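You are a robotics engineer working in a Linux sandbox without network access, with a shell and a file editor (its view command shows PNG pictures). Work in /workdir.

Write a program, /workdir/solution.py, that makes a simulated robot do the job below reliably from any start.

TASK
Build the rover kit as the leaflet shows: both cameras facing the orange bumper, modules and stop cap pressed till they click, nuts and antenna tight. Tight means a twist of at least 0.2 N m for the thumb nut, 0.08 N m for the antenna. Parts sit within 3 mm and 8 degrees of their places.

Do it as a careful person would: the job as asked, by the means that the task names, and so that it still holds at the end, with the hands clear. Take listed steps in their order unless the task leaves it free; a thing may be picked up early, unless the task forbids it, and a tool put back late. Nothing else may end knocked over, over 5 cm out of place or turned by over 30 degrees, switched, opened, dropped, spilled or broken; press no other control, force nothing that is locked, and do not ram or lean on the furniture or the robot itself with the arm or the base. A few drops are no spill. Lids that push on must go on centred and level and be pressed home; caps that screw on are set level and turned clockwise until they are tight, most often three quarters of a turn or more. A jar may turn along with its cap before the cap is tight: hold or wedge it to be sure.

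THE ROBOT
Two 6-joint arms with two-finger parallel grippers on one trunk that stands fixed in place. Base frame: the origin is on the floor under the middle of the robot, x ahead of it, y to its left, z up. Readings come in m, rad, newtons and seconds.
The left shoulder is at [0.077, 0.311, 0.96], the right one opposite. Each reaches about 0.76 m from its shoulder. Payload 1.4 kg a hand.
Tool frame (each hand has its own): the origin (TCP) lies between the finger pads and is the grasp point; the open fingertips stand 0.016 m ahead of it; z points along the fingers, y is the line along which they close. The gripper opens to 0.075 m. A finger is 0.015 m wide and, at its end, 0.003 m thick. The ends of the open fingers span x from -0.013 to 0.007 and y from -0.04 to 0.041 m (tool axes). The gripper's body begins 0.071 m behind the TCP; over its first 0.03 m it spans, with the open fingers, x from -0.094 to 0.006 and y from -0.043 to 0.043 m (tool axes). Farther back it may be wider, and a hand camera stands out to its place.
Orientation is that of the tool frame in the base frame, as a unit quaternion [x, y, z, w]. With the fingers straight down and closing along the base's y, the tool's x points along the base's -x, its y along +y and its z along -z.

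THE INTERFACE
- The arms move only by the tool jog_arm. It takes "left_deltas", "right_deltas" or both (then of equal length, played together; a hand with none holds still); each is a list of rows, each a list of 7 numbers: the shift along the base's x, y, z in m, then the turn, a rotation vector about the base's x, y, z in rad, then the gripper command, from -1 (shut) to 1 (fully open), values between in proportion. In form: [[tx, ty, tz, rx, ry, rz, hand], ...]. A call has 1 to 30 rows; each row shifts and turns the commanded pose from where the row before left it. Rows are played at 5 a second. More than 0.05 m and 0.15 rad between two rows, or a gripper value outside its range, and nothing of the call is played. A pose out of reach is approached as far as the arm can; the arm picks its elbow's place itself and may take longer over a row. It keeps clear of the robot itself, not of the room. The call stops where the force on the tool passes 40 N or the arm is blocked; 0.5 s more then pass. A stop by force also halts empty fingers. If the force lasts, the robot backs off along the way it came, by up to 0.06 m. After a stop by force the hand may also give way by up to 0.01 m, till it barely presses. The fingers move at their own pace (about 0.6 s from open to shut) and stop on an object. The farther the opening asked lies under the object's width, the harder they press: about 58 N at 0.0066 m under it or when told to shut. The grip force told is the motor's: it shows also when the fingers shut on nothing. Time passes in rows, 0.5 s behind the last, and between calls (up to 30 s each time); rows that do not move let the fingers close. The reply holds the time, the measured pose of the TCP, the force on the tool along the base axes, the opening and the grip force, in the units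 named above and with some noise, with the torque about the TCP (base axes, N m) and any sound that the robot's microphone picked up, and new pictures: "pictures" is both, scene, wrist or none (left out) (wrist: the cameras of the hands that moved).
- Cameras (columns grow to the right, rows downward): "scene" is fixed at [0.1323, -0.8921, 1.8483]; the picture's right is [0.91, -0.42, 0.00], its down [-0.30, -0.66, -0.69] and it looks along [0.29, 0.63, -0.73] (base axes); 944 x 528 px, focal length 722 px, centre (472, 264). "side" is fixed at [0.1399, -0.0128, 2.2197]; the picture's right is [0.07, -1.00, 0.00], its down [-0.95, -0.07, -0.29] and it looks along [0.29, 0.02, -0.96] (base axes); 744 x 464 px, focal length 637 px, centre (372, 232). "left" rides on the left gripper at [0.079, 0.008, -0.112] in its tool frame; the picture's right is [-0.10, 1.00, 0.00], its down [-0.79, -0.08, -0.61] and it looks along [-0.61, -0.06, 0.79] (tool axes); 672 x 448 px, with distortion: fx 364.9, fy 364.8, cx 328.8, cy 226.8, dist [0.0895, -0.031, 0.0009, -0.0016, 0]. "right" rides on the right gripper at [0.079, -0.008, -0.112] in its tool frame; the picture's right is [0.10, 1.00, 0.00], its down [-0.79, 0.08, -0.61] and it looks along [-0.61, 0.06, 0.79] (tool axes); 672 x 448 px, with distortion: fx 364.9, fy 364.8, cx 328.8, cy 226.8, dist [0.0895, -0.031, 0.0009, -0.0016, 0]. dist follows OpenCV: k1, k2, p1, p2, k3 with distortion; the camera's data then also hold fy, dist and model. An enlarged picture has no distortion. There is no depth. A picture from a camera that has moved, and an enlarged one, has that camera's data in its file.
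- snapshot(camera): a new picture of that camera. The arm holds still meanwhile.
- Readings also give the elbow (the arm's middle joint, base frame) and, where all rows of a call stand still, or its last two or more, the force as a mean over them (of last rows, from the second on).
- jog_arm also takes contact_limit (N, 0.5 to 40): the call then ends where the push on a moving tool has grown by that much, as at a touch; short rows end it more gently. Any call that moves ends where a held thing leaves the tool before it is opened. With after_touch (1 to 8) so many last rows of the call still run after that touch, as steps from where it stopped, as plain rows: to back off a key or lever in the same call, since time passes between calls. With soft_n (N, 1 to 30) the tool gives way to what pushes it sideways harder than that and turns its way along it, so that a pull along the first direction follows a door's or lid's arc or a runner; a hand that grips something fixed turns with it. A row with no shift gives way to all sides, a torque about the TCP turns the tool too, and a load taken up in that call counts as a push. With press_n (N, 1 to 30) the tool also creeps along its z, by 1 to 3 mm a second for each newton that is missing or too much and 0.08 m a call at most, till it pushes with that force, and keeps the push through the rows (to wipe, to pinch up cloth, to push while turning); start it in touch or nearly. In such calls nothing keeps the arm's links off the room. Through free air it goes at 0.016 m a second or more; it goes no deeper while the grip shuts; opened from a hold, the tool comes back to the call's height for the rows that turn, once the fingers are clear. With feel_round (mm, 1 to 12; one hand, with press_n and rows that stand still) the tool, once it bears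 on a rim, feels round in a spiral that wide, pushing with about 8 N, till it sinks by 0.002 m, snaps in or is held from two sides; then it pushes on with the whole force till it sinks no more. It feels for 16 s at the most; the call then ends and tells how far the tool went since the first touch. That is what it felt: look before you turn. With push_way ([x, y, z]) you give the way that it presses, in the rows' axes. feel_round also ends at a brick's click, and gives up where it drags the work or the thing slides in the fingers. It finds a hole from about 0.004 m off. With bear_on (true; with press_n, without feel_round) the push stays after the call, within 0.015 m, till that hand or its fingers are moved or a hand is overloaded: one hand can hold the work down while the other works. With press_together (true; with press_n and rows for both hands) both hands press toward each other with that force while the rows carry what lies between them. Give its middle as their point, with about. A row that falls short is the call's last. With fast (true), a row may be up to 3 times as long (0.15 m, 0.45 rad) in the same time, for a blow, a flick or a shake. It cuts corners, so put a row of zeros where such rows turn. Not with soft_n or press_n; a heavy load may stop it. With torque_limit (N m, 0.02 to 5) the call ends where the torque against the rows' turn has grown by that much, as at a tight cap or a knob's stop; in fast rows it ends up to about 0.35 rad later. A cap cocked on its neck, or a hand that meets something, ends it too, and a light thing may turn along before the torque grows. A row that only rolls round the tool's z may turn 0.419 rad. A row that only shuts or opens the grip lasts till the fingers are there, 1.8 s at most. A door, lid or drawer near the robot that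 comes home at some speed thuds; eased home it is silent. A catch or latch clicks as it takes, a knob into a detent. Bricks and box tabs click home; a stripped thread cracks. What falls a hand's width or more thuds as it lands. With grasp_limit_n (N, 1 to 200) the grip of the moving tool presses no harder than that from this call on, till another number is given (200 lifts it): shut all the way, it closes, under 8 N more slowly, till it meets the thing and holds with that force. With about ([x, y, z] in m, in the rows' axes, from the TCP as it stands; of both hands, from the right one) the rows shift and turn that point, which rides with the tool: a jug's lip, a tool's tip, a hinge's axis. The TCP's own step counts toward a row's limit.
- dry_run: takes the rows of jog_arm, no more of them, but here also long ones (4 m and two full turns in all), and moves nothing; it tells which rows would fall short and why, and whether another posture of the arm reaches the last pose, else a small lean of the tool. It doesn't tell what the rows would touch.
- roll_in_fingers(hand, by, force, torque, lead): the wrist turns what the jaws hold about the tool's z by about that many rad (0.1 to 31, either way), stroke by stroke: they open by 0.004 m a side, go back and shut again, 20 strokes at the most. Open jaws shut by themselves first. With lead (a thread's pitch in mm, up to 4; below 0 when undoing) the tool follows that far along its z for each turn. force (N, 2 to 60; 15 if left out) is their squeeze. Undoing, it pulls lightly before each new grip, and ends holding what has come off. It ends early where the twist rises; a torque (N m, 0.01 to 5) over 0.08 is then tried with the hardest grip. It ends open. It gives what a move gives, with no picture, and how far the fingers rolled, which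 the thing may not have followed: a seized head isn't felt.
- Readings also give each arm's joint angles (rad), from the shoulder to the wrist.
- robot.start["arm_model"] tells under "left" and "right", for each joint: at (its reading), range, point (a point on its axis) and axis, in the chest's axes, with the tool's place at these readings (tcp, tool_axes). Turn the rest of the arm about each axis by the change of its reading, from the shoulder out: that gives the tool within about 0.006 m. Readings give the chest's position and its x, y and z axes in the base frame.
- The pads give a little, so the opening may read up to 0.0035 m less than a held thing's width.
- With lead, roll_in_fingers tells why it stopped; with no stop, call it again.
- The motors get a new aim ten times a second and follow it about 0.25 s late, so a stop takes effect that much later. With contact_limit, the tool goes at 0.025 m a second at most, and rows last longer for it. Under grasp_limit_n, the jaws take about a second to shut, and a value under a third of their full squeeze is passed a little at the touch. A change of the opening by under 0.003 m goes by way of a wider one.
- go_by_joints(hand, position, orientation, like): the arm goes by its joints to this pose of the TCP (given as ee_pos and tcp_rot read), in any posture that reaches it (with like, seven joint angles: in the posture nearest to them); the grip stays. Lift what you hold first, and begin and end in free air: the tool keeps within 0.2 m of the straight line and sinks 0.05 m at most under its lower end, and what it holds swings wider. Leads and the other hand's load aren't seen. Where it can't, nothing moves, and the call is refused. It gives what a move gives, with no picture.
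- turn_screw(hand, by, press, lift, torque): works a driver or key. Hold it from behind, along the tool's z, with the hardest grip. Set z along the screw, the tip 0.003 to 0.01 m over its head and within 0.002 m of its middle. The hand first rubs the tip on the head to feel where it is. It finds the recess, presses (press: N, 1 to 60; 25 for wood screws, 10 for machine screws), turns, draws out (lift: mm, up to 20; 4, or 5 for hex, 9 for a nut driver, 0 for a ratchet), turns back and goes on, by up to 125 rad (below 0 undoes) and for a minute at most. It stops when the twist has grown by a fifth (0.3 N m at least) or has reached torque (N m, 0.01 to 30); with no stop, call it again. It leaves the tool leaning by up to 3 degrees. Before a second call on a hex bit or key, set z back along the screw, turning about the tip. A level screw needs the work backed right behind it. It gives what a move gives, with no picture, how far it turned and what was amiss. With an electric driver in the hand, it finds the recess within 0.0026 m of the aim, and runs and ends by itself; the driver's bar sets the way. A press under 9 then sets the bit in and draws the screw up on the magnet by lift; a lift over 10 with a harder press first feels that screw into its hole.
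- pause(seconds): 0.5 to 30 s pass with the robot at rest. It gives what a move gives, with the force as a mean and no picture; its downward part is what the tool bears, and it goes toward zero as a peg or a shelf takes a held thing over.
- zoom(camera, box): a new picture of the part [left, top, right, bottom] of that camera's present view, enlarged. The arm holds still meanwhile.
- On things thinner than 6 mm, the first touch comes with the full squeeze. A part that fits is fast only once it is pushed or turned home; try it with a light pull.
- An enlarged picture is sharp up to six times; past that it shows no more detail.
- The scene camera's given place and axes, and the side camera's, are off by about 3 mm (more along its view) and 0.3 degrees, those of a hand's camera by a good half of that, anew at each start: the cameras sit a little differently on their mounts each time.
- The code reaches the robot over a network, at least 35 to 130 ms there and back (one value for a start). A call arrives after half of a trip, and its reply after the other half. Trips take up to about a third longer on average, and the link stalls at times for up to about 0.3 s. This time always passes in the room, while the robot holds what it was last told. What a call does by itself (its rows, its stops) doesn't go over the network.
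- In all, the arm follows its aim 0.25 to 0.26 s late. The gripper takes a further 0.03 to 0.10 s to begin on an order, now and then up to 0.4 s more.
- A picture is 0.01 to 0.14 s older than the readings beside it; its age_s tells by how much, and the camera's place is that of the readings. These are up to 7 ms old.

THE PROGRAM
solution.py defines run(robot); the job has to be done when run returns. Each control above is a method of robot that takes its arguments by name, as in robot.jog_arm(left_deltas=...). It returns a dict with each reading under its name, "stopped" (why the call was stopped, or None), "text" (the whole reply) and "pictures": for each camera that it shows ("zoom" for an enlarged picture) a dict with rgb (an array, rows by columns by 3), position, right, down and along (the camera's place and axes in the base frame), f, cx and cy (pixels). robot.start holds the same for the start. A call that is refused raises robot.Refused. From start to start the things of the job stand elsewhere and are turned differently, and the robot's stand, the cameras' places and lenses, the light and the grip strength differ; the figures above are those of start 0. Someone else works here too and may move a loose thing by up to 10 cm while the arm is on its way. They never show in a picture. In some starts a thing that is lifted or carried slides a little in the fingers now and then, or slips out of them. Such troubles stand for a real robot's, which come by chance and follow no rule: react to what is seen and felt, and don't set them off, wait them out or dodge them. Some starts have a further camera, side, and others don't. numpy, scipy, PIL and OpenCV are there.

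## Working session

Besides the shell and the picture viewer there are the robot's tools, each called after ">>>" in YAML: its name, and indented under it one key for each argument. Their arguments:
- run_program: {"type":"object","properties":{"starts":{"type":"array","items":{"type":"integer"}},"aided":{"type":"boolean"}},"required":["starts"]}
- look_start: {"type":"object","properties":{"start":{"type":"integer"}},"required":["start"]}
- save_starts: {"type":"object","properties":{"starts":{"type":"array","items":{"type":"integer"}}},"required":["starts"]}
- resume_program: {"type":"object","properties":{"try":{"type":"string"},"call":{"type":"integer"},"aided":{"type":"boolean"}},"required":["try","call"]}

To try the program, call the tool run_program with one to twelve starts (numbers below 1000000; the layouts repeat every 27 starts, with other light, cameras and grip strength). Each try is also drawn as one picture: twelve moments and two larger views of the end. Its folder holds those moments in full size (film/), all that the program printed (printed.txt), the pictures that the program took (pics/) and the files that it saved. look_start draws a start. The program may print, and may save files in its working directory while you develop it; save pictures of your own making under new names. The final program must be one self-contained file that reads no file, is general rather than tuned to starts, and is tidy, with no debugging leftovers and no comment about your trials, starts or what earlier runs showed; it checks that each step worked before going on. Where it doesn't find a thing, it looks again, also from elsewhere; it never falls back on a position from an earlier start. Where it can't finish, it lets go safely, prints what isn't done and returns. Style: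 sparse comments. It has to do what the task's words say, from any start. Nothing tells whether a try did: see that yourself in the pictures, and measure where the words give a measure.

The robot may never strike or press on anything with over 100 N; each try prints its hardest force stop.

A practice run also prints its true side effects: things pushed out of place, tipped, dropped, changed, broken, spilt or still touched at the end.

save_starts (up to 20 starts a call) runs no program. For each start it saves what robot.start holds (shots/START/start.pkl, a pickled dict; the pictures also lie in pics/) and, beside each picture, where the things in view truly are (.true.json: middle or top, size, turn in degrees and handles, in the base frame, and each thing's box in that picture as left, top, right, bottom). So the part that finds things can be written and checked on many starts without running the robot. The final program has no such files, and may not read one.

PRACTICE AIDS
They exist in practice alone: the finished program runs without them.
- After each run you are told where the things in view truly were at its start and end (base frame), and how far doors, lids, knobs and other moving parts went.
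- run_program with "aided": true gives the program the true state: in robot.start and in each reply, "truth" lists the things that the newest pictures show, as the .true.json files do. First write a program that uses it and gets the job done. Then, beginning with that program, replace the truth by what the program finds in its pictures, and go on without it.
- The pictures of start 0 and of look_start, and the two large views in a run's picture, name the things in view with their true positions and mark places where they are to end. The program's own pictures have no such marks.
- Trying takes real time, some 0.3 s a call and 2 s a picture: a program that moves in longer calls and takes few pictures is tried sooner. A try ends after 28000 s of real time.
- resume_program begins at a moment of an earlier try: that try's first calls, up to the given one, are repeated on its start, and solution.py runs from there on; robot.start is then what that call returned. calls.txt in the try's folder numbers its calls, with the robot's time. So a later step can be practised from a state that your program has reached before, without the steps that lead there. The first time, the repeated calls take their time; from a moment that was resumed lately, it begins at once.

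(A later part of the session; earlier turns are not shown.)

```bash
cd /workdir; cat src/h_work.py
```

```text
# ---------------------------------------------------------------- picking up and setting on

SLIDERS = ('computer', 'battery', 'driver')
# At flatter tilts the fingertips slide over a part and do not take it along.
CLINGING = (28, 36, 42)


def down(force):
    return np.array([0, 0, -force, 0, 0, 0])


class Worker(Finder):
    def pick(self, hand, part, G, width):
        hold = inv(G) @ part.T

        def goal(z):
            return shifted(part.T @ inv(hold), z * UP)

        self.approach(hand, goal(0.03), opening(width), [goal(0)])
        if self.sight([hand], part, 2.0) < SEEN:
            raise Lost(part)
        self.move(hand, goal(0.015), 0.008)
        self.settle(hand, goal(0.015), 1.5 * MM, 2)
        self.move(hand, goal(0), 0.006)
        self.settle(hand, goal(0), 1.5 * MM, 2)
        self.grip(hand, 0)
        if not max(-0.005, -0.7 * width) < hand.width - width < 0.003:
            self.grip(hand, opening(width))
            self.move(hand, goal(0.035), 0.01)
            raise Lost(part, 'was missed by the fingers')
        self.home = part.parent, part.local
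        self.belief.attach(part, hand.tool)
        hand.held, hand.span = part, hand.width
        self.belief.loosen(part, np.array([0.7 * MM, MM, 0.7 * MM, DEG, DEG, DEG]), axes=hand.T)
        self.move(hand, shifted(hand.T, 0.028 * UP), 0.008)

    def relax(self, hand):
        self.follow(hand, [hand.T] * 2, down(0))

    def release(self, hand, host):
        part, hand.held = hand.held, None
        self.belief.attach(part, host)
        self.follow(hand, [hand.T] * 2, down(0.4))
        widths = [min(OPEN, hand.width + k * MM) for k in ((9, 13, 18, 25, 32) if hand.width > 0.005 else (5,))]
        self.grip(hand, max(widths, key=lambda w: min(self.room(hand, shifted(hand.T, z * UP), w, most=0.008) for z in (0, 0.015, 0.03))))

    def rise(self, hand, height=0.025):
        """Lifts the hand, and tilts it up where the arm would not reach otherwise."""
        T = shifted(hand.T, height * UP)
        ways = [swung(T, apply(T, TIP), a * DEG * turn(heading_of(T) * UP)[:, 1]) for a in (0, -3, 3, -6, 6, -10)]
        goal = max(ways, key=lambda T: min(0.28, hand.joints(T)[1]))
        self.move(hand, goal, 0.008)
        self.settle(hand, goal, 4 * MM, 2)

    def jostle(self):
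        self.belief.loosen(self.named('base'), spread(0.4, 0, 0, 0.25))
        if self.holder(self.named('mast')):
            self.belief.loosen(self.named('rack'), spread(1, 0, 0, 0.5))

    def off(self, part, seat):
        """How far a part's foot lies from a seat, in base axes."""
        return gap(seat.T, part.T)

    def over(self, part, seat, height):
        """The tool pose that holds a part over its seat, a little flatter if the arm would be too straight."""
        T, hand = shifted(seat.T, height * UP), self.holder(part)
        G = T @ inv(part.local)
        ways = [swung(G, T[:3, 3], -a * DEG * turn(heading_of(G) * UP)[:, 1]) for a in range(4)]
        return max(ways, key=lambda G: min(-57 * DEG, hand.joints(G)[0][2]))

    def astray(self, part, seat):
        d = self.off(part, seat)
        return np.linalg.norm(d[:2]) + abs(d[5]) * part.model.radius * 0.6 * (part.name not in ROUND) + 0.015 * np.linalg.norm(d[3:5])

    def carry(self, hand, part, seat, entry):
        """Takes the held part to just over its seat, with the other hand looking on."""
        G = self.stance(hand, part, part.local, seat.T, entry + 0.008, hand.width + 3 * MM, -9)[1]
        if part.name in ROUND:
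            seat.put(pose(seat.T[:3, 3], turn(UP * wrap(yaw_of(G @ part.local) - yaw_of(seat.T))) @ seat.T[:3, :3]))
        high = next((z for z in (0.02, 0.015) if hand.joints(shifted(G, (entry + z) * UP))[1] > 0.07), 0.01)
        poses = [shifted(G, z * UP) for z in (0, entry / 2, entry + high, entry)]
        other = self.other(hand)
        V = self.vantage(other, part, poses)

        def look_on():
            if np.abs(gap(other.T, V)).max() > 0.005 and self.apart(other, V) > 0.03:
                with suppress(NoWay):
                    self.travel(other, V)

        look_on()
        self.approach(hand, poses[2], later=poses)
        look_on()

    def align(self, hand, part, seat, height):
        """Brings the held part over its seat by sight, coming down to this height."""
        for look in range(4):
            before = self.off(part, seat)
            if not self.watch(self.hands, part, 0.2 if look else 1.0):
                raise Failed(f'the {part.name} is not to be made out in the fingers')
            if look and np.linalg.norm((self.off(part, seat) - before)[:2]) < 1.5 * MM:
                break
            self.move(hand, self.over(part, seat, height + 0.003), 0.005)
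        for _ in range(2):
            if self.astray(part, seat) < MM:
                break
            self.move(hand, self.over(part, seat, height), 0.005)

    def wiggle(self, hand, goal, radius, force):
        """Comes down to a pose, pushes lightly and circles there."""
        way = steps(hand.T, goal, 0.002) + [goal]
        circle = [s * np.array([np.cos(a), np.sin(a), 0]) for s, a in zip(np.linspace(0.5, 1.1, 10), np.arange(10))] + [np.zeros(3)]
        pushes = [down(0)] * len(way) + [np.r_[0.2 * radius * c, 0, 0, 0] + down(force * min(1, (i + 1) / 4)) for i, c in enumerate(circle)]
        self.follow(hand, way + [shifted(goal, radius * MM * c) for c in circle], np.array(pushes))
        self.jostle()

    def enter(self, hand, part, seat, entry):
        """Gets the held part started on its seat."""
        for attempt in range(3):
            self.align(hand, part, seat, entry + 0.003)
            for radius in (1.3, 2.0, 3.0):
                self.wiggle(hand, self.over(part, seat, entry - MM), radius, 1.0 + radius / 3)
                if radius > 1.5 or self.off(part, seat)[2] > entry - 0.0045 or self.loose_deck(part):
                    self.watch(self.hands, part, 0.5)
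                if self.off(part, seat)[2] < entry - 0.003:
                    return
            self.relax(hand)
            self.move(hand, self.over(part, seat, entry + 0.012), 0.005)
        raise Failed(f'the {part.name} does not go on')

    def lower(self, hand, part, seat):
        """Takes the held part down the posts in stages, and eases it where it binds."""
        for _ in range(12):
            height = self.off(part, seat)[2] - 0.02
            if height < 0.004:
                break
            goal = self.over(part, seat, height)
            self.follow(hand, steps(hand.T, goal, 0.007) + [goal], down(0))
            if self.off(part, seat)[2] > height + 0.007:
                self.relax(hand)
                self.watch(self.hands, part, 1.0)
                self.wiggle(hand, self.over(part, seat, self.off(part, seat)[2] - 0.003), 2.0, 1.5)

    def press(self, hand, part, seat):
        """Pushes the held part home, harder if it should click and has not."""
        goal = self.over(part, seat, 0)
        path = steps(hand.T, goal, 0.007)
        self.follow(hand, path + [goal] * 2, np.array([down(0)] * len(path) + [down(1), down(2)]))
        for force in (3.5, 6):
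            if part.name in CLICKS and not self.clicked and (force < 4 or part.name != 'stereo camera'):
                self.follow(hand, [goal] * 3, down(force))
        self.jostle()

    def set_down(self, hand, part, spot):
        self.carry(hand, part, spot, 0.003)
        self.watch(self.hands, part, 1.0)
        self.move(hand, self.over(part, spot, 0.004), 0.006)
        self.follow(hand, [self.over(part, spot, 0)] * 3, np.array([down(0), down(0.5), down(1)]))
        self.release(hand, spot.parent)
        self.rise(hand)
        self.belief.loosen(part, spread(1, 2, 2, 0))
        self.belief.know(part, flat(*part.local[:2, 3], spot.local[2, 3], yaw_of(part.local)), spread(50, 0.1, 0.1, 50))

    def spots(self, part):
        """Free places where a part could be set down, the nearest first."""
        deck, spots = self.named('top deck'), []
        if deck.parent and part.model.radius < 0.025:
            spots += [Frame(flat(x * MM, y * MM, 5 * MM), deck) for x, y in ((-38, -12), (-42, -55), (36, -5), (0, -72))]
        turns = [0] if part.name in ROUND else [0, 18, -18, 35, -35]
        bench = [flat(x, self.middle + y, BENCH, yaw_of(part.T) + a * DEG)
                 for x in np.arange(0.45, 0.63, 0.04) for y in np.arange(-0.445, 0.4, 0.05) for a in turns]
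        spots += [Frame(T) for T in sorted(bench, key=lambda T: np.linalg.norm(gap(part.T, T) * (1, 1, 0, 0, 0, 0.08)))]
        others = [b for b in self.parts if b is not part]
        return [s for s in spots if clearance([Body('', part.model, shifted(s.T, 0.012 * UP))], others, 0.01) > 0.008]

    def detour(self, part, goal, rise, least, lead_in):
        """A free place from which a part is easier to take to its goal, and the way there that lead_in gives."""
        best = least + 0.15, None, None
        for spot in self.spots(part)[:130]:
            onward = self.ease_from(part, spot.T, goal, rise, best[0])
            if onward > best[0] + 0.05:
                ease, *way = lead_in(spot)
                if ease > least + 0.1 and ease + 0.3 > best[0] + 0.05:
                    best = min(onward, ease + 0.3), spot, way
            if best[0] > 0.7:
                break
        return best[1:]

    def relay(self, part, goal, rise, least):
        """Sets a part down where a hand can take it on to its goal."""
        if self.plan(part, part.T, 0.02)[0] < least + 0.1:
            return False
        spot, way = self.detour(part, goal, rise, least, lambda spot: self.plan(part, spot.T, 0.02))
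        if spot:
            self.pick(way[0], part, *way[1:])
            self.set_down(way[0], part, spot)
        return bool(spot)

    def nearest(self, part):
        return self.left if part.T[1, 3] > self.middle - 0.04 else self.right

    def drag(self, part, goal, rise, least):
        """Slides a flat part over the bench under two fingertips, to where it can be picked up."""
        hand = self.nearest(part)
        top = apply(part.T, part.model.corners[:, 2].max() * UP)
        width = 0.85 * np.ptp(part.model.solids[-1].corners[:, 1])
        others = [b for b in self.parts if b is not part]

        def slide(spot):
            return [part.T] + steps(part.T, spot.T, 0.012, 0.08)

        def lead_in(spot):
            if spot.parent or clearance([Body('', part.model, T) for T in slide(spot)[2:]], others, 0.01) < 0.006:
                return 0, None
            return self.touch(hand, [(top, slide(spot))], part, width, tilts=CLINGING)

        spot, way = self.detour(part, goal, rise, least, lead_in)
        if not spot:
            return False
        path = way[0]
        hold = inv(part.T) @ path[0]
        self.approach(hand, shifted(path[0], 0.025 * UP), width, path[::4])
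        if self.sight([hand], part, 2.0) < SEEN:
            raise Lost(part)
        path = [T @ hold for T in slide(spot)]
        self.move(hand, shifted(path[0], 0.003 * UP), 0.008)
        self.follow(hand, [path[0]] * 3, np.array([down(1), down(3), down(4)]))
        hold = inv(hand.T) @ part.T
        self.follow(hand, path, np.r_[2.5 * unit(path[-1][:3, 3] - path[0][:3, 3]), 0, 0, 0] + down(4))
        self.relax(hand)
        T = hand.T @ hold
        part.local = flat(*T[:2, 3], BENCH, yaw_of(T))
        self.rise(hand, 0.04)
        if self.sight([hand], part, 5.0) < DIM:
            raise Lost(part)
        return True

    def rake(self, part):
        """Draws a part that lies beyond the fingers' reach nearer with the foot of the mast."""
        hand, mast = self.nearest(part), self.named('mast')
        grips = [(hold_for(point, h * DEG, tilt * DEG), w * MM) for tilt in (32, 40, 46, 52) for point, w, h in GRIPS['mast'][3:]]
        grips = [(hold, w) for hold, w in grips if self.stance(hand, mast, hold, mast.T, 0.04, opening(w))[0] > 0.55]
        if part.parent or mast.parent is not self.named('rack') or not grips or np.linalg.norm(gap(hand.origin, part.T)[:2]) < 0.62:
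            return False
        (hold, width), others = grips[0], [b for b in self.parts if b is not part]

        def stroke(heading, length):
            """Pairs of the tool's pose and the part's."""
            ahead, R = turn(heading * UP)[:, 0], aim(heading, 77 * DEG)
            corners = apply(part.T, part.model.corners) - part.T[:3, 3]
            foot = part.T[:3, 3] + ((corners @ ahead).max() + 0.022) * ahead + (corners[:, 2].max() - 0.007) * UP
            return [(pose(foot - R @ hold[:3, 3] - s * ahead, R), shifted(part.T, min(0, 0.01 - s) * ahead))
                    for s in np.arange(0, length, 0.005)]

        def clear(way):
            return all(self.ease(hand, G, width, part) > 0.3 and clearance([Body('', part.model, T)], others, 0.01) > 0.003
                       for G, T in stroke(*way)[::2])

        way = next(filter(clear, [(self.bearing(hand, part.T[:3, 3]) + a * DEG, length)
                                  for length in (0.088, 0.063, 0.038) for a in (0, 12, -12, 24, -24)]), None)
        if way is None:
            return False
        self.pick(hand, mast, mast.T @ inv(hold), width)
        above = shifted(stroke(*way)[0][0], 0.03 * UP)
        self.approach(hand, above)
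        self.settle(hand, above, 2 * MM, 2)
        path, places = zip(*stroke(*way))
        self.move(hand, path[0], 0.006)
        self.settle(hand, path[0], 2 * MM, 2)
        self.follow(hand, path, down(0.3))
        part.local = places[-1]
        self.rise(hand, 0.04)
        self.stow(mast)
        if not self.spot(part, [(None, part.local)], hand):
            raise Lost(part)
        return True

    def stow(self, mast):
        self.mount(mast, Frame(flat(dict(RACK)['mast'] * MM, 0, 8 * MM), self.named('rack')), 14.5 * MM)

    def fetch(self, part, goal, rise):
        """Picks a part up with the hand that can take it to its goal; gives that hand."""
        if self.holder(self.named('mast')):
            self.stow(self.named('mast'))
        if part.name == 'stereo camera':
            self.face(part)
        for moves in range(7):
            ease, hand, G, width = self.plan(part, goal, rise)
            slide = part.name in SLIDERS and lean_of(part.T) < 4 * DEG and ease < (0.45 if moves else 0.3)
            carry = ease < (0.3 if moves else 0.55)
            if moves == 6 or not (slide and self.drag(part, goal, rise, ease) or carry and self.relay(part, goal, rise, ease)
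                                  or not hand and self.rake(part)):
                break
        if hand is None:
            raise Lost(part, 'is out of reach')
        self.pick(hand, part, G, width)
        return hand

    def lean_on(self, hand, G, force):
        self.move(hand, shifted(G, 0.003 * UP), 0.008)
        self.follow(hand, [G] * 4, np.outer((0, 0.3, 0.7, 1), down(force)))

    def steady(self, hand, deck, others=()):
        """The easiest way to set the fingertips on the rear of the plywood deck."""
        points = (-40.5, 44, 16.7), (40.5, 44, 16.7), (-58, 45, 4.7), (58, 45, 4.7)
        return self.touch(hand, [(apply(deck.T, np.array(p) * MM), [deck.T]) for p in points], deck, 0.008, others)

    def level(self, deck):
        """Presses the rear of the plywood deck down if it has tipped."""
        for force in (5, 7, 9):
            if lean_of(deck.local) < 1.5 * DEG:
                break
            ease, path, hand = max(((*self.steady(h, deck), h) for h in self.hands), key=lambda s: s[0])
            if path is None:
                raise Failed('the rear of the plywood deck is out of reach')
            self.approach(hand, shifted(path[0], 0.022 * UP), 0.008, path)
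            self.lean_on(hand, path[0], force)
            self.relax(hand)
            self.rise(hand, 0.035)
            self.jostle()
            self.sight([hand], deck, 0.2)

    def tap(self, part):
        """Presses on a part with the fingertips till it clicks; the other hand keeps a loose deck from tipping."""
        top = apply(part.T, part.model.corners[:, 2].max() * UP)
        hand = max(self.hands, key=lambda h: self.touch(h, [(top, [part.T])], part, 0.008)[0] + 0.3 * (np.linalg.norm(h.T[:3, 3] - top) < 0.08))
        path = self.touch(hand, [(top, [part.T])], part, 0.008)[1]
        if path is None:
            raise Failed(f'the top of the {part.name} is out of reach')
        G, other, deck, hold = path[0], self.other(hand), self.loose_deck(part), None
        self.approach(hand, shifted(G, 0.022 * UP), 0.008, [G])
        with suppress(NoWay):
            path = deck and self.steady(other, deck, hand.shape() + hand.shape(G) + hand.shape(shifted(G, 0.03 * UP)))[1]
            if path:
                self.travel(other, shifted(path[0], 0.022 * UP), 0.008)
                self.lean_on(other, path[0], 6)
                hold = other
        self.lean_on(hand, G, 2)
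        for force in (4, 6, 8, 10, 12, 15):
            if self.clicked or deck and force > 8 or not self.follow(hand, [G] * 3, down(force)):
                break
        for h in [hand, hold] if hold else [hand]:
            self.relax(h)
            self.rise(h)
        self.jostle()
        self.sight([hand], part, 0.5, 1, 0.5)

    def screw(self, part, seat):
        """Runs a nut or the antenna down stroke by stroke, with a grip that slips, and then tightens it."""
        squeeze, torque = THREADS[part.name]
        width = GRIPS[part.name][0][1] * MM
        wide = opening(width)

        def height():
            return self.off(part, seat)[2]

        def axis():
            return shifted(seat.T, max(0, height()) * UP)

        def stroke():
            return [axis() @ G for G in arc]

        def swing(to):
            poses = stroke()
            at = int(np.argmin([np.linalg.norm(gap(hand.T, G)[3:]) for G in poses]))
            way = poses[at:to + 1] if at < to else poses[to:at + 1][::-1]
            if self.play({hand: [wide] + hand.orders(steps(hand.T, poses[at], 0.006)[:-1] + way)}):
                hand.learn()

        def look():
            self.jostle()
            for up in (0.6, 2):
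                if self.sight([hand], part, 0.05, up, 0.05) > DIM + 0.05:
                    return
            self.rise(hand)
            raise Lost(part)

        self.belief.know(part, pose(seat.local[:3, 3] + height() * UP, turn(yaw_of(part.local) * UP)), spread(0.25, 50, 0.4, 50))
        hand, arc = max(((h, self.arc(h, part, axis())) for h in self.hands), key=lambda a: len(a[1]) + 2 * self.near(a[0], part))
        if len(arc) < 3:
            raise Failed(f'there is no room to turn the {part.name}')
        lookout = int(np.argmax([self.visible(part, seat.T, (G @ hand.mount)[:3, 3]) - 0.012 * i - 0.05 * (i > 0) for i, G in enumerate(arc)]))
        arc = [inv(axis()) @ G for G in arc]
        if not self.near(hand, part) or min(self.apart(hand, G) for G in stroke()) < 0.04:
            if self.near(hand, part):
                self.rise(hand)
            self.approach(hand, shifted(stroke()[len(arc) // 2], 0.025 * UP), wide, stroke())
            look()
            self.move(hand, stroke()[len(arc) // 2], 0.008)
        stalled, stops = False, 0
        for count in range(150):
            looking = count % max(2, 20 // len(arc)) == 0 or stalled
            if looking:
                swing(lookout)
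                look()
            if lookout or not looking:
                swing(0)
            poses = stroke()
            self.settle(hand, poses[0], 2 * MM, 3)
            if stalled or height() < 0.2 * MM:
                self.grip(hand, 0, 2.5 * squeeze)
                start, firm = hand.T, abs(hand.width - width) < 0.004
                slow = [G for A, B in zip(poses, poses[1:8]) for G in steps(A, B, 0.01, 0.036)]
                stalled = not self.follow(hand, slow, down(0), torque_limit=torque) and 'torque' in self.stop
                tight = stalled and firm and height() < SEATED[part.name] and (not stops or abs(gap(start, hand.T)[5]) < 22 * DEG)
                stops = stops + 1 if tight else 0
                if stops == 2:
                    break
            else:
                stalled = not self.play({hand: [0.0] + hand.orders(poses[1:], down(0.5))}, grasp_limit_n=squeeze, torque_limit=0.4 * torque)
        self.grip(hand, wide)
        self.rise(hand)
        if stops < 2:
            raise Failed(f'the {part.name} does not get tight')

    def near(self, hand, part):
        return np.linalg.norm(hand.T[:3, 3] - part.T[:3, 3]) < 0.04

    def seat(self, name, index):
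        host, places, entry = SEATS[name]
        return Frame(pose(np.array(places[index]) * MM), self.named(host)), entry * MM

    def started(self, part, seat, entry):
        d = self.off(part, seat)
        return np.linalg.norm(d[:2]) < 0.004 and d[2] < entry - 0.002

    def mount(self, part, seat, entry):
        if 'spacer' in part.name:
            # It slides down the last bit by itself, which leaves more room for the hand.
            seat, entry = Frame(shifted(seat.local, 0.012 * UP), seat.parent), entry - 0.012
        hand = self.holder(part) or self.fetch(part, seat.T, entry + 0.008)
        self.clicked = False
        if not self.started(part, seat, entry):
            self.carry(hand, part, seat, entry)
            self.enter(hand, part, seat, entry)
        if part.name not in THREADS:
            self.lower(hand, part, seat)
            self.press(hand, part, seat)
        self.release(hand, seat.parent)
        if 'spacer' in part.name:
            part.put(shifted(part.T, -(self.off(part, seat)[2] + 0.012) * UP))
        if part.name not in THREADS:
            self.rise(hand)
        if self.sight(self.hands, part, 1, 1.5, 1) < DIM:
            self.rise(hand)
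            raise Lost(part)

    def fasten(self, part, seat):
        deck = part is not self.loose_deck(part) and self.loose_deck(part)
        if part.name in THREADS:
            self.screw(part, seat)
        elif part.name in CLICKS and not self.clicked:
            if deck:
                self.level(deck)
            self.tap(part)
        if deck:
            self.level(deck)
```

```bash
cd /workdir; cat src/g_find.py src/i_job.py
```

```text
# ---------------------------------------------------------------- finding and following the parts

RACK = (('short spacer', -160), ('short spacer', -115), ('short spacer', -70), ('long spacer', -25), ('long spacer', 20),
        ('long spacer', 65), ('antenna', 110), ('mast', 161.5))
LOOSE = ('base', 'plywood deck', 'top deck', 'rack', 'computer', 'battery', 'driver', 'stereo camera', 'lidar', 'stop cap',
         'nut', 'nut', 'nut')
TURNS = {'stereo camera': (180,), 'driver': (45, -45, 90), **dict.fromkeys(LOOSE[:3], (15, -15, 30, -30, 45, -45, 90, -90, 180))}
TWO_WAYS = ('driver', 'battery', 'computer')
ROOFS = (('base', 48.3), ('plywood deck', 4.7), ('top deck', 4.7))
LEANS = ((0, 0), (20, 0), (-20, 0), (40, 0), (-40, 0), (0, 15), (0, -15), (0, 30), (0, -30))
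DIM, SEEN, GOOD = 0.45, 0.58, 0.64
# The grey deck hardly stands out against its own shadow, so less of its outline has to show.
FAINT = {'top deck': 1.22}
# The plywood deck tips about its two front spacers when the stereo camera is pushed on.
HINGE = np.array([0, -31, 0]) * MM


class Finder(Planner):
    def track(self, cameras, part, point, size, sigma, axes=None):
        return self.match([self.picture(name, point, size) for name in cameras], part, sigma, axes)

    def loose_deck(self, part):
        """The mounted plywood deck, if work on this part may tip it."""
        deck = self.named('plywood deck')
        return deck if part.name in (deck.name, 'stereo camera') and deck.parent is self.named('base') else None

    def leaps(self, part):
        """Sudden shifts to reckon with, as frames and their new places: the deck tips, a held part slides."""
        deck, leaps = self.loose_deck(part), []
        if deck:
            level = pose(np.array(SEATS[deck.name][1][0]) * MM)
            leaps += [(deck, swung(level, apply(level, HINGE), (a * DEG, 0, 0))) for a in (0, 3.5, 7)]
        if self.holder(part):
            leaps += [(part, shifted(part.local, 0.008 * np.array([np.cos(a), 0, np.sin(a)]))) for a in np.arange(6) * np.pi / 3]
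        return leaps

    def match(self, views, part, sigma, axes=None):
        """Fits a part that may have shifted by sigma, or by more; gives the share of its outline found."""
        start, deck = self.belief.save(), self.loose_deck(part)
        best = -1, 0, 0, start
        trials = [(1, None), (3, None), *((2, leap) for leap in self.leaps(part)), (8, None), (1, None)]
        for i, (wider, leap) in enumerate(trials):
            self.belief.restore(best[3] if i == len(trials) - 1 else start)
            if leap:
                leap[0].local = leap[1]
            self.belief.loosen(part, wider * sigma, axes=axes)
            self.belief.loosen(self.named('base'), (wider - 1) * spread(0.4, 0, 0, 0.3))
            if deck:
                self.belief.loosen(deck, np.r_[0, 0, 0, 0.6 * wider * DEG, 0, 0], axes=deck.T @ pose(HINGE))
            for hand in self.hands:
                self.belief.loosen(hand.tool, (wider - 1) * spread(0.5, 0.5, 0.1, 0.1))
            edges = fit(self.belief, views, self.parts, self.scene())
            share, whole = support(edges, part)[0], support(edges)[0]
            twins = [b for b in self.parts if b.name == part.name and np.linalg.norm(gap(b.T, part.T)[:2]) < 0.012]
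            if (share + whole) / 2 > best[0] + 0.04 and len(twins) == 1:
                best = (share + whole) / 2, min(share, whole + 0.25), whole, self.belief.save()
            if best[1] > 0.68 and best[2] > (0.7 if deck else GOOD):
                break
        share = best[1] * FAINT.get(part.name, 1)
        self.belief.restore(best[3] if share > DIM else start)
        return share

    def size_of(self, part):
        return float(np.clip(2 * part.model.radius + 0.03, 0.09, 0.3))

    def sight(self, hands, part, side, up=0, lean=0):
        """Measures where a part lies."""
        sigma = spread(side, up, lean, 0 if part.name in ROUND else side)
        return self.track([h.side for h in hands], part, apply(part.T, part.model.middle), self.size_of(part), sigma)

    def watch(self, hands, part, slide=0.5):
        """Measures how a held part lies in the fingers; gives whether it was seen."""
        sigma = slide * np.array([MM, 0.3 * MM, MM, 0.5 * DEG, 2 * DEG, 0.5 * DEG])
        point = apply(part.T, part.model.middle * (1, 1, 0.5))
        share = self.track([h.side for h in hands], part, point, self.size_of(part), sigma, self.holder(part).T)
        return share > DIM or slide < 3 and self.watch(hands, part, 3)

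    def stand_aside(self):
        for hand in self.hands:
            T = pose(hand.origin[:3, 3] + (0.13, 0.2 * hand.sign, 0.02), aim(hand.sign, 5 * DEG))
            if np.linalg.norm(gap(hand.T, T)[:3]) > 0.02:
                self.travel(hand, T)

    def overlook(self, hand, point, swing, distance=0.34, elevations=(55, 45, 35)):
        for elevation in np.radians(elevations):
            for far in (distance, distance + 0.08):
                V = self.viewpoint(hand, point, far, self.bearing(hand, point) - hand.sign * swing * DEG, elevation)
                if hand.joints(V)[1] > 0.15 and self.room(hand, V) > 0.018:
                    self.approach(hand, V)
                    return True
        return False

    def approach(self, hand, goal, width=None, later=()):
        """Travels to a pose; the other arm gives way if it is near that pose, the later ones or the way there."""
        other = self.other(hand)
        if min(self.apart(hand, T) for T in (goal, *later)) > 0.04:
            with suppress(NoWay):
                return self.travel(hand, goal, width)
        try:
            self.travel(other, self.rest(other))
        except NoWay:
            self.travel(hand, self.rest(hand))
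            self.travel(other, self.rest(other))
        self.travel(hand, goal, width)

    def confirm(self, part, camera, views, near, reach, deck=None):
        """Tries the places on the bench or on a deck that look like the part; keeps the one where its outline fits best."""
        group = [b for b in self.parts if part in b.chain()]
        others = [b for b in self.parts if b not in group and b.name not in ('bars', 'unknown')]
        start, level = self.belief.save(), deck.T[2, 3] + 5 * MM if deck else BENCH

        def trial(view, T, side, yaw):
            self.belief.restore(start)
            part.parent = deck
            part.put(T @ flat(0, 0, 0, np.pi * (part.name in TWO_WAYS and yaw_of(T) > 0)))
            self.belief.loosen(part, spread(side, 0.1, 0.05, 0 if part.name in ROUND else yaw), keep=0)
            edges = fit(self.belief, [view], group, self.scene())
            share, count = support(edges)
            marks = np.concatenate([e.support() for e in edges]).mean() if count > 25 and clearance([part], others) > -0.002 else -1
            return min(share, marks + 0.1), part.T, self.belief.save()

        def better(old, new, margin):
            return new if new[0] > old[0] + margin else old

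        best = 0, None, None
        for T in candidates(views, part.name, [b for b in self.scene() if b not in group], level, self.middle - 0.48):
            self.belief.restore(start)
            point = apply(T, part.model.middle)
            if near is not None and np.linalg.norm((point - near)[:2]) > reach:
                continue
            if any(b.model.distance(apply(inv(b.T), point[None]), 0.01) < 0.003 for b in others + [self.beyond()] * (near is None)):
                continue
            view = self.picture(camera, point, 2 * part.model.radius + 0.05)
            found = trial(view, T, 6, 2 if part.name == 'rack' else 8)
            for a in TURNS.get(part.name, ()):
                if 0.2 < found[0] < (0.76 if part.name == 'driver' else GOOD):
                    found = better(found, trial(view, T @ flat(0, 0, 0, a * DEG), 6, 8), 0.06 if a == 180 else 0.02)
            for a in (6, -6) * (part.name == 'base'):
                found = better(found, trial(view, found[1] @ flat(0, 0, 0, a * DEG), 2, 1.5), 0.02)
            best = better(best, found, 0)
            if best[0] * FAINT.get(part.name, 1) > GOOD:
                break
        seen = best[0] * FAINT.get(part.name, 1) > SEEN
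        self.belief.restore(best[2] if seen else start)
        return seen

    def tiles(self):
        return [self.picture('scene', np.array([0.6, y, BENCH]), 0.6) for y in (-0.36, 0.36, 0.0)]

    def find(self, part, near=None, reach=0.16):
        """Looks for a part, first with the scene camera, then from the hands."""
        if near is not None and self.confirm(part, 'scene', [self.picture('scene', near, 0.45)], near, reach):
            return
        spots = [near] * 3 if near is not None else []
        spots += [np.array([x, self.middle + y, BENCH])
                  for x, y in ((0.5, -0.32), (0.5, 0.3), (0.65, -0.38), (0.65, 0.33), (0.55, -0.15), (0.55, 0.1))]
        for i, spot in enumerate(spots):
            hand = self.left if spot[1] > 0 else self.right
            if self.overlook(hand, spot, (0, 35, -25)[i % 3]):
                views = [self.picture(hand.side, spot, 1.0)]
                if self.confirm(part, hand.side, views, near if spot is near else None, reach):
                    return
            if i == 0 and near is not None and part.name != 'base' and self.askew(part, near):
                return
        self.stand_aside()
        if not self.confirm(part, 'scene', self.tiles(), None, 0):
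            raise Failed(f'the {part.name} is not to be seen')

    def review(self, camera='scene', views=None):
        """Finds again whatever is no longer where it stood on the bench."""
        views = views or self.tiles()
        for part in [b for b in self.parts if b.name in LOOSE and b.parent is None]:
            start, point = self.belief.save(), apply(part.T, part.model.middle)
            self.belief.loosen(part, spread(1, 0, 0, 0.5))
            share, count = support(fit(self.belief, views, [b for b in self.parts if part in b.chain()], self.scene()))
            self.belief.restore(start)
            if count > 40 and share < DIM:
                if part.name != 'base' or self.track([camera], part, point, 0.3, spread(2, 0, 0, 1.5)) < SEEN:
                    self.confirm(part, camera, views, point, 0.16)

    def spot(self, part, places, hand=None):
        """Looks for a part at these places (parent, pose on it), with the scene camera or from a hand."""
        for parent, local in places:
            point = apply(local if parent is None else parent.T @ local, part.model.middle)
            if hand is None or self.overlook(hand, point, 15, 0.26):
                start, free = self.belief.save(), float(parent is not None)
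                part.parent, part.local = parent, local
                self.belief.loosen(part, spread(0.5, 0.3, 0.2, 0.3), keep=0)
                view = self.picture(hand.side if hand else 'scene', point, self.size_of(part))
                share = self.match([view], part, spread(1.5, free, free, 0 if part.name in ROUND else 1.5))
                if share > SEEN and paint(view, part, self.scene()) > 0.25:
                    return True
                self.belief.restore(start)
        return False

    def askew(self, part, near):
        """Looks for a part that leans against something or lies on the rover, from two sides at once."""
        hand, base, start = self.left if near[1] > 0 else self.right, self.named('base'), self.belief.save()
        roof = max(b.T[2, 3] + z * MM for b in self.parts for name, z in ROOFS if b.name == name and base in b.chain())
        wide, known = self.picture('scene', near, 0.45), [b for b in self.scene() if b is not part]
        places = [(T, level) for level in (BENCH, roof) for T in candidates([wide], part.name, known, level, -1, 3)
                  if np.linalg.norm((T[:3, 3] - near)[:2]) < 0.2 and (level == BENCH or np.linalg.norm(gap(T, base.T)[:2]) < 0.1)]
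        for T, level in places:
            point = apply(T, part.model.middle)
            if not self.overlook(hand, point, 10, 0.28):
                continue
            views, start = [self.picture(c, point, 2 * part.model.radius + 0.05) for c in ('scene', hand.side)], self.belief.save()
            T, best = T @ flat(0, 0, 0, np.pi * (yaw_of(T) > 0)), (SEEN + 0.02, None)
            for lean in LEANS:
                self.belief.restore(start)
                A = swung(T, point, T[:3, :3] @ np.radians([*lean, 0]))
                part.parent, part.local = None, shifted(A, (level + 0.002 - apply(A, part.model.corners)[:, 2].min()) * UP)
                self.belief.loosen(part, spread(5, 4, 7, 0 if part.name in ROUND else 8), keep=0)
                share = support(fit(self.belief, views, [part], self.scene(), 2400))[0]
                if share > best[0] and min(paint(v, part, self.scene()) for v in views) > 0.25:
                    best = share, self.belief.save()
            self.belief.restore(best[1] or start)
            if best[1]:
                return True
        return False

    def recover(self, part, places):
        """Finds a lost part: where it was last thought to be, at these places, or wherever it has got to."""
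        self.stand_aside()
        self.review()
        point, deck = apply(part.T, part.model.middle), self.named('top deck')
        if part.parent is None:
            places = [(None, flat(*part.T[:2, 3], BENCH + LOOKS[part.name][6] * MM, yaw_of(part.T))), *places]
        else:
            places = [(part.parent, part.local), *places]
        for hand in (None, self.left if point[1] > 0 else self.right):
            if self.spot(part, places, hand):
                return
            if deck.parent and part.name in ROUND and (hand is None or self.overlook(hand, deck.T[:3, 3], 15, 0.26)):
                camera = hand.side if hand else 'scene'
                if self.confirm(part, camera, [self.picture(camera, deck.T[:3, 3], 0.3)], deck.T[:3, 3], 0.1, deck):
                    return
        self.find(part, point * (1, 1, 0) + BENCH * UP)

    def face(self, part):
        """Tells the stereo camera's dark front from its bright back, and turns its model round if need be."""
        point = apply(part.T, part.model.middle)
        hand = self.left if point[1] > 0 else self.right
        for swing in (0, 35, -30):
            if self.overlook(hand, point, swing, 0.22, (35, 27, 43)):
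                view, others = self.picture(hand.side, point, 0.13), [b for b in self.scene() if b is not part]
                kept, turned = (paint(view, Body('', part.model, part.T @ flat(0, 0, 0, a)), others) for a in (0, np.pi))
                if turned > kept + 0.12:
                    self.belief.loosen(part, spread(1.5, 0.1, 0.05, 1.5), keep=0)
                    part.local = part.local @ flat(0, 0, 0, np.pi)
                if abs(turned - kept) > 0.12:
                    break

    def add(self, name, local=None, parent=None):
        part = Body(name, self.models[name], local, parent)
        self.parts.append(part)
        self.belief.loosen(part, spread(0.7, 0.1, 0.1, 0 if name in ROUND else 1))
        return part

    def recognize(self, hand, point):
        """Fits what the hand's camera sees to the known parts, which tells how the arm's readings are off."""
        views, start = [self.picture(hand.side, point, 1.0)], self.belief.save()
        best = SEEN, start
        for scale in (0, 2, 3):
            self.belief.restore(start)
            if scale:
                hand.mistrust(scale)
            share = support(fit(self.belief, views, self.parts, self.scene(), 1500 + 2000 * scale))[0]
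            if share > best[0] + 0.02 * (best[1] is not start):
                best = share, self.belief.save()
            if best[0] > 0.7:
                break
        self.belief.restore(best[1])
        return best[1] is not start

    def calibrate(self, hand):
        point = np.array([0.56, self.middle - 0.045 + 0.28 * hand.sign, BENCH])
        if not any(self.overlook(hand, point, swing) and self.recognize(hand, point) for swing in (0, 20, -15)):
            raise Failed('the parts are not to be made out from the hand')
        self.review(hand.side, [self.picture(hand.side, point, 1.0)])
        point = apply(self.named('base').T, 0.05 * UP)
        any(self.overlook(hand, point, swing) and self.recognize(hand, point) for swing in (40, 10, 25))

    def survey(self):
        self.models, self.parts = kit_models(), [UNKNOWN]
        self.stand_aside()
        self.parts, views, missing = [], self.tiles(), []
        for name in LOOSE:
            part = self.add(name, flat(2, 0, 0))
            for small, x in RACK if name == 'rack' else []:
                self.add(small, flat(x * MM, 0, 8 * MM), part)
            if not self.confirm(part, 'scene', views, None, 0):
                missing.append(part)
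            self.middle = self.named('base').T[1, 3]
        self.parts += [UNKNOWN] * any(b.name in ('base', 'rack') for b in missing)
        for hand in self.hands:
            self.calibrate(hand)
        for part in missing:
            self.find(part)
            self.middle = self.named('base').T[1, 3]
        self.parts = [b for b in self.parts if b is not UNKNOWN]
        for name in ('plywood deck', 'top deck'):
            self.add('bars', shifted(self.named(name).T, -0.016 * UP))


# ---------------------------------------------------------------- the job

class Builder(Worker):
    def post_grips(self, hand, base, post, poses, low):
        """Ways to hold a post while the base goes through these poses: (ease, tool poses), best first."""
        found, home = [], base.local
        for z in (low, low + 15, low + 30):
            points = [apply(T, np.array([*post, z]) * MM) for T in poses]
            for tilt in np.radians([52, 58, 64, 46, 40]):
                for swing in np.radians([-10, 5, 20, 35, 48, -22]) * -hand.sign:
                    path = [pose(p, aim(self.bearing(hand, p) + swing, tilt)) for p in points]
                    ease = 1.0
                    for k in (0, -1, len(poses) // 2):
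                        base.local = poses[k]
                        ease = min(ease, self.ease(hand, path[k], 0.024, None, 0.2)) if ease > 0.2 else ease
                    found.append((ease - (z - low) / 300, path))
        base.local = home
        return sorted(found, key=lambda f: -f[0])[:8]

    def shift_base(self, goal, low):
        """Slides and turns the base on the bench, with a hand on each side post."""
        base = self.named('base')
        poses = [base.T] + steps(base.T, goal, 0.005, 0.05)
        pairs = [(min(a, b, min(clearance(self.left.shape(A[k], 0.024), self.right.shape(B[k], 0.024), 0.03) for k in (0, -1)) / 0.03), A, B)
                 for a, A in self.post_grips(self.left, base, POSTS[0], poses, low)[:4]
                 for b, B in self.post_grips(self.right, base, POSTS[1], poses, low)[:4]]
        ease, *paths = max(pairs, key=lambda p: p[0])
        if ease < 0.2:
            raise Failed('the base is out of reach')
        paths = dict(zip(self.hands, paths))
        holds = {hand: inv(base.T) @ path[0] for hand, path in paths.items()}

        def behind(T):
            return shifted(T, -0.03 * T[:3, 2])

        for hand in self.hands:
            go = self.approach if hand is self.left else self.travel
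            go(hand, behind(base.T @ holds[hand]), 0.024)
            if self.track([hand.side], base, apply(base.T, (0, 0, 0.08)), 0.3, spread(0.5, 0, 0, 0.3)) < DIM:
                raise Lost(base)
            self.move(hand, base.T @ holds[hand], 0.008)
        for hand in self.hands:
            hand.grip = 0
        self.play({hand: [hand.order] for hand in self.hands}, grasp_limit_n=20)
        marks = [apply(inv(base.T), hand.T[:3, 3]) for hand in self.hands]
        pushes = {hand: np.array([np.r_[3 * unit(B[:3, 3] - A[:3, 3]), 0, 0, 0] for A, B in zip(path, path[1:])]) for hand, path in paths.items()}
        self.play({hand: hand.orders(path[1:], pushes[hand] * np.minimum(1, np.arange(1, len(path))[:, None] / 3), False) for hand, path in paths.items()})
        for _ in range(4):
            if max(np.linalg.norm(gap(hand.T, path[-1])[:2]) for hand, path in paths.items()) < 0.004:
                break
            self.play({hand: [displaced(hand.order, s * gap(hand.T, path[-1])) for s in (0.45, 0.9)] for hand, path in paths.items()})
        self.play({hand: hand.orders([hand.T] * 3) for hand in self.hands})
        was, now = marks[1] - marks[0], self.right.T[:3, 3] - self.left.T[:3, 3]
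        T = flat(0, 0, BENCH, np.arctan2(now[1], now[0]) - np.arctan2(was[1], was[0]))
        base.local = shifted(T, ((self.left.T[:3, 3] + self.right.T[:3, 3]) / 2 - apply(T, np.mean(marks, 0))) * (1, 1, 0))
        for hand in self.hands:
            hand.grip = 0.024
        self.play({hand: [hand.order] for hand in self.hands}, grasp_limit_n=200)
        self.play({hand: hand.orders(steps(hand.T, behind(hand.T), 0.008)) for hand in self.hands})
        if self.track(('left', 'right'), base, apply(base.T, (0, 0, 0.08)), 0.3, spread(2, 0, 0, 1.5)) < DIM:
            raise Lost(base)

    def place_base(self, yaw, low):
        """Brings the base as near to the robot as the rack allows, turned so that the next parts can be reached."""
        base = self.named('base')
        others = [b for b in self.parts if base not in b.chain()]
        goals = [flat(x, y, BENCH, yaw * DEG) for x in np.arange(0.56, 0.7, 0.003) for y in np.arange(-0.1, 0.16, 0.01)]
        goals.sort(key=lambda T: T[0, 3] + np.interp(abs(T[1, 3] - 0.04), (0, 0.01, 0.14), (0, 0.002, 0.14)))
        for _ in range(5):
            goal = next((T for T in goals if clearance([Body('', base.model, T)], others, 0.012) > 0.011), flat(*base.T[:3, 3], yaw * DEG))
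            d = gap(base.T, goal)
            if np.linalg.norm(d[:2]) < 0.008 and abs(d[5]) < 5 * DEG:
                break
            try:
                self.shift_base(between(base.T, goal, 1 / np.ceil(abs(d[5]) + 0.001)), low)
            except Lost:
                self.recover(base, [])

    def install(self, name, index=0):
        """Sets the next part of this kind on its seat and makes it fast."""
        seat, entry = self.seat(name, index)
        base = self.named('base')
        part = next(b for b in self.parts if b.name == name and base not in b.chain())
        self.home, self.clicked, lost = (part.parent, part.local), False, False
        for attempt in range(7):
            try:
                if lost:
                    self.recover(part, [(seat.parent, shifted(seat.local, 0.002 * UP)), self.home])
                    lost = False
                elif attempt:
                    self.review()
                fast = name in CLICKS or name in THREADS
                if self.holder(part) or not (self.started(part, seat, entry) if fast else self.seated(part, seat)):
                    self.mount(part, seat, entry)
                if self.started(part, seat, entry):
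                    self.fasten(part, seat)
                if self.seated(part, seat) and (self.clicked or name not in CLICKS):
                    return
            except Failed as trouble:
                print(trouble)
                lost = lost or isinstance(trouble, Lost)
        raise Failed(f'the {name} could not be fitted')

    def seated(self, part, seat):
        d = self.off(part, seat)
        square = lean_of(part.T) < 5 * DEG and (part.name in ROUND or abs(d[5]) < 6 * DEG)
        return square and np.linalg.norm(d[:2]) < 0.003 and d[2] < SEATED.get(part.name, 2.5 * MM)

    def steps(self):
        def fit_on(name, index=0):
            return name, lambda: self.install(name, index)

        yield 'look round', self.survey
        yield 'base', lambda: self.place_base(-115, 75)
        yield from (fit_on('driver'), fit_on('battery'))
        yield from (fit_on('short spacer', i) for i in (2, 1, 0))
        yield from (fit_on('plywood deck'), fit_on('stereo camera'))
        yield 'turn of the base', lambda: self.place_base(-28, 110)
        yield fit_on('computer')
        yield from (fit_on('long spacer', i) for i in (2, 1, 0))
        yield fit_on('top deck')
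        yield from (fit_on('nut', i) for i in (2, 1, 0))
        yield from (fit_on(name) for name in ('stop cap', 'lidar', 'antenna', 'mast'))

    def put_away(self, hand):
        """Sets down what a hand still holds."""
        part = hand.held
        for spot in [Frame(self.home[1], self.home[0])] + self.spots(part):
            if hand.held and self.stance(hand, part, part.local, spot.T, 0.02, hand.width + 3 * MM, 0.2)[1] is not None:
                with suppress(Failed):
                    self.set_down(hand, part, spot)

    def finish(self):
        for hand in self.hands:
            if hand.held:
                self.put_away(hand)
            with suppress(Failed):
                self.approach(hand, self.rest(hand))


def run(robot):
    builder = Builder(robot)
    todo = list(builder.steps())
    try:
        while todo:
            todo[0][1]()
            todo.pop(0)
    except (Failed, robot.Refused) as trouble:
        print(f'Stopped: {trouble}. Not done: {", ".join(name for name, _ in todo)}.')
    builder.finish()
    if not todo:
        print('The rover is built.')
```

```bash
cd /workdir; cat runs/029_start113/printed.txt | cut -c1-200 | sed -n '120,200p'
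```

```text
108/137     l move n 4 err 1.0 -0.4 0.2 0.1 0.1 -0.1 w 74.9 e -3
111/138   track v[110, 111] x1 all 0.75 base 0.74/727 batte 0.81/133 | moved -0.0 0.2 0.6 -0.3 -1.2 -0.9 | off 0.4 0.1 -0.8 -0.3 -1.3 -1.0
111/138 ELBOW -3 l move/rise
111/138 ==== checkpoint 4 short spacer
111/138 PLAN short spacer 0.75 right tilt 55 head 17 0.3s
no clear way for the arm
112/142 > REVIEW
116/143 PLAN short spacer 0.75 right tilt 55 head 17 0.3s
no clear way for the arm
117/146 > REVIEW
121/147 PLAN short spacer 0.75 right tilt 55 head 17 0.3s
no clear way for the arm
122/149 > REVIEW
126/150 PLAN short spacer 0.75 right tilt 55 head 17 0.3s
no clear way for the arm
127/152 > REVIEW
131/153 PLAN short spacer 0.75 right tilt 55 head 17 0.2s
no clear way for the arm
132/156 > REVIEW
136/157 PLAN short spacer 0.75 right tilt 55 head 17 0.2s
no clear way for the arm
137/159 > REVIEW
141/160 PLAN short spacer 0.75 right tilt 55 head 17 0.3s
no clear way for the arm
Stopped: the short spacer could not be fitted. Not done: short spacer, short spacer, short spacer, plywood deck, stereo camera, turn of the base, computer, long spacer, long spacer, long spacer, top d
144/167 ==== checkpoint end
148/168 wall {'jog_arm': 163, 'pause': 34, 'zoom': 136} cpu 31
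                                                                                                                                                                                                        
```

```bash
cd /workdir; cat dev/lk.py; echo ------; cat dev/t47.py; echo -----; cat dev/e16.py; cat dev/mk.sh; cat dev/ed.py
```

```text
exec(open('/workdir/dev/t21.py').read().split("if __name__")[0])
from PIL import Image
def picfile(d,n):
    calls=[int(l.split()[0]) for l in open(d+'/calls.txt') if l.split()[-1]=='zoom']
    files=sorted(glob.glob(d+'/pics/*_zoom.png'),key=lambda f:int(os.path.basename(f).split('_')[0]))
    return files[calls.index(n)]
def loadpic(d,n):
    f=picfile(d,n); p=json.load(open(f[:-3]+'json')); p['rgb']=np.array(Image.open(f).convert('RGB')); return p
def ck(d,tag):
    s=int(d.split('start')[1].strip('/'))
    n=[int(l.split('/')[0]) for l in open(d+'/printed.txt') if '==== checkpoint '+tag in l][0]
    rig=loadck(d+'/ck_%04d.pkl'%n,s)[0]; rig.__dict__.setdefault('middle',0.045); return rig
------
exec(open('/workdir/dev/lk.py').read())
np.set_printoptions(precision=2,suppress=True,linewidth=200)
def V(rig,d,n,cam,upd=True):
    p=loadpic(d,n); c=rig.cameras[cam]
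    for h in rig.hands:
        if h.side==cam and upd: h.moved(inverse(inv(h.origin)@camera_pose(p)@inv(h.mount)))
    v=View(p,c.frame,c.gain if c.gain is not None else 1.0); v.number=n; return v
def aside(rig):
    for h in rig.hands: h.moved(h.joints(pose(h.origin[:3, 3] + (0.13, 0.2 * h.sign, 0.02), aim(h.sign, 5 * DEG)))[0])
DBG['reply']={}
if __name__=='__main__':
  for d in sorted(glob.glob('/workdir/runs/02[45]_*')):
    txt=open(d+'/printed.txt').read()
    if 'checkpoint 1 ' not in txt: continue
    rig=ck(d,'1'); out=[d[14:]]
    cal={s:int(re.search('calibrate %s v([0-9]+)'%s,txt).group(1)) for s in('left','right')}
    for cam,n in (('scene',4),*cal.items()):
        old=rig.cameras[cam].gain; v=V(rig,d,n,cam); new=View(loadpic(d,n),rig.cameras[cam].frame).balance()
        out.append('%s'%(new/old if old is not None and new is not None else (old,new),)); rig.cameras[cam].gain=new
    v=V(rig,d,cal['right'],'right'); p=rig.named('stereo camera'); sc=[b for b in rig.scene() if b is not p]
    out.append('face %.2f %.2f'%tuple(paint(v,Body('',p.model,p.T@flat(0,0,0,a)),sc) for a in(0,np.pi)))
    aside(rig); tiles=[V(rig,d,n,'scene') for n in(4,5,6)]
    out.append(' '.join('%s %.2f'%(b.name[:3],paint(tiles[0 if b.T[1,3]<-0.16 else 1 if b.T[1,3]>0.2 else 2],b,rig.scene())) for b in [rig.named(n) for n in LOOKS]))
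    print(*out,flush=True)
-----

_steps=Builder.steps
def _st(self):
    for i,(n,f) in enumerate(_steps(self)):
        def g(i=i,n=n,f=f):
            if DBG['calls']: checkpoint(self,'%d %s'%(i,n))
            DBG['seat']=None; DBG['elbow']=[]; DBG['rig']=self
            f(); DBG['elbow'] and say('ELBOW %.0f %s %s'%min(DBG['elbow']))
        yield n,g
Builder.steps=_st
_run=run
def run(robot):
    try:
        _run(Spy(robot)); rig=DBG['rig']; checkpoint(rig,'end'); p=apply(rig.named('base').T,(0,0,0.13))
        for c in ('scene','left','right'): cv2.imwrite('end_%s.jpg'%c,rig.picture(c,p,0.33).rgb[::(1 if c=='scene' else -1),::(1 if c=='scene' else -1),::-1])
    except Exception: say('CRASH',traceback.format_exc())
    finally: pickle.dump(DBG['log'],open('log.pkl','wb')); say('wall',{k:round(v) for k,v in DBG.get('wall',{}).items()},'cpu %.0f'%time.process_time()); print(' '*1500)
#!/bin/bash
cd /workdir; cat src/[a-y]_*.py dev/tail.py "${@/#/dev/}" > solution.py; python3 -m py_compile solution.py; date
def sub(fn,old,new):
    s=open('/workdir/src/'+fn).read(); assert s.count(old)==1,(fn,s.count(old),old); open('/workdir/src/'+fn,'w').write(s.replace(old,new))
def cut(fn,a,b,new):
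    s=open('/workdir/src/'+fn).read(); i=s.index(a); j=s.index(b,i+1) if b else len(s); open('/workdir/src/'+fn,'w').write(s[:i]+new+s[j:])
```

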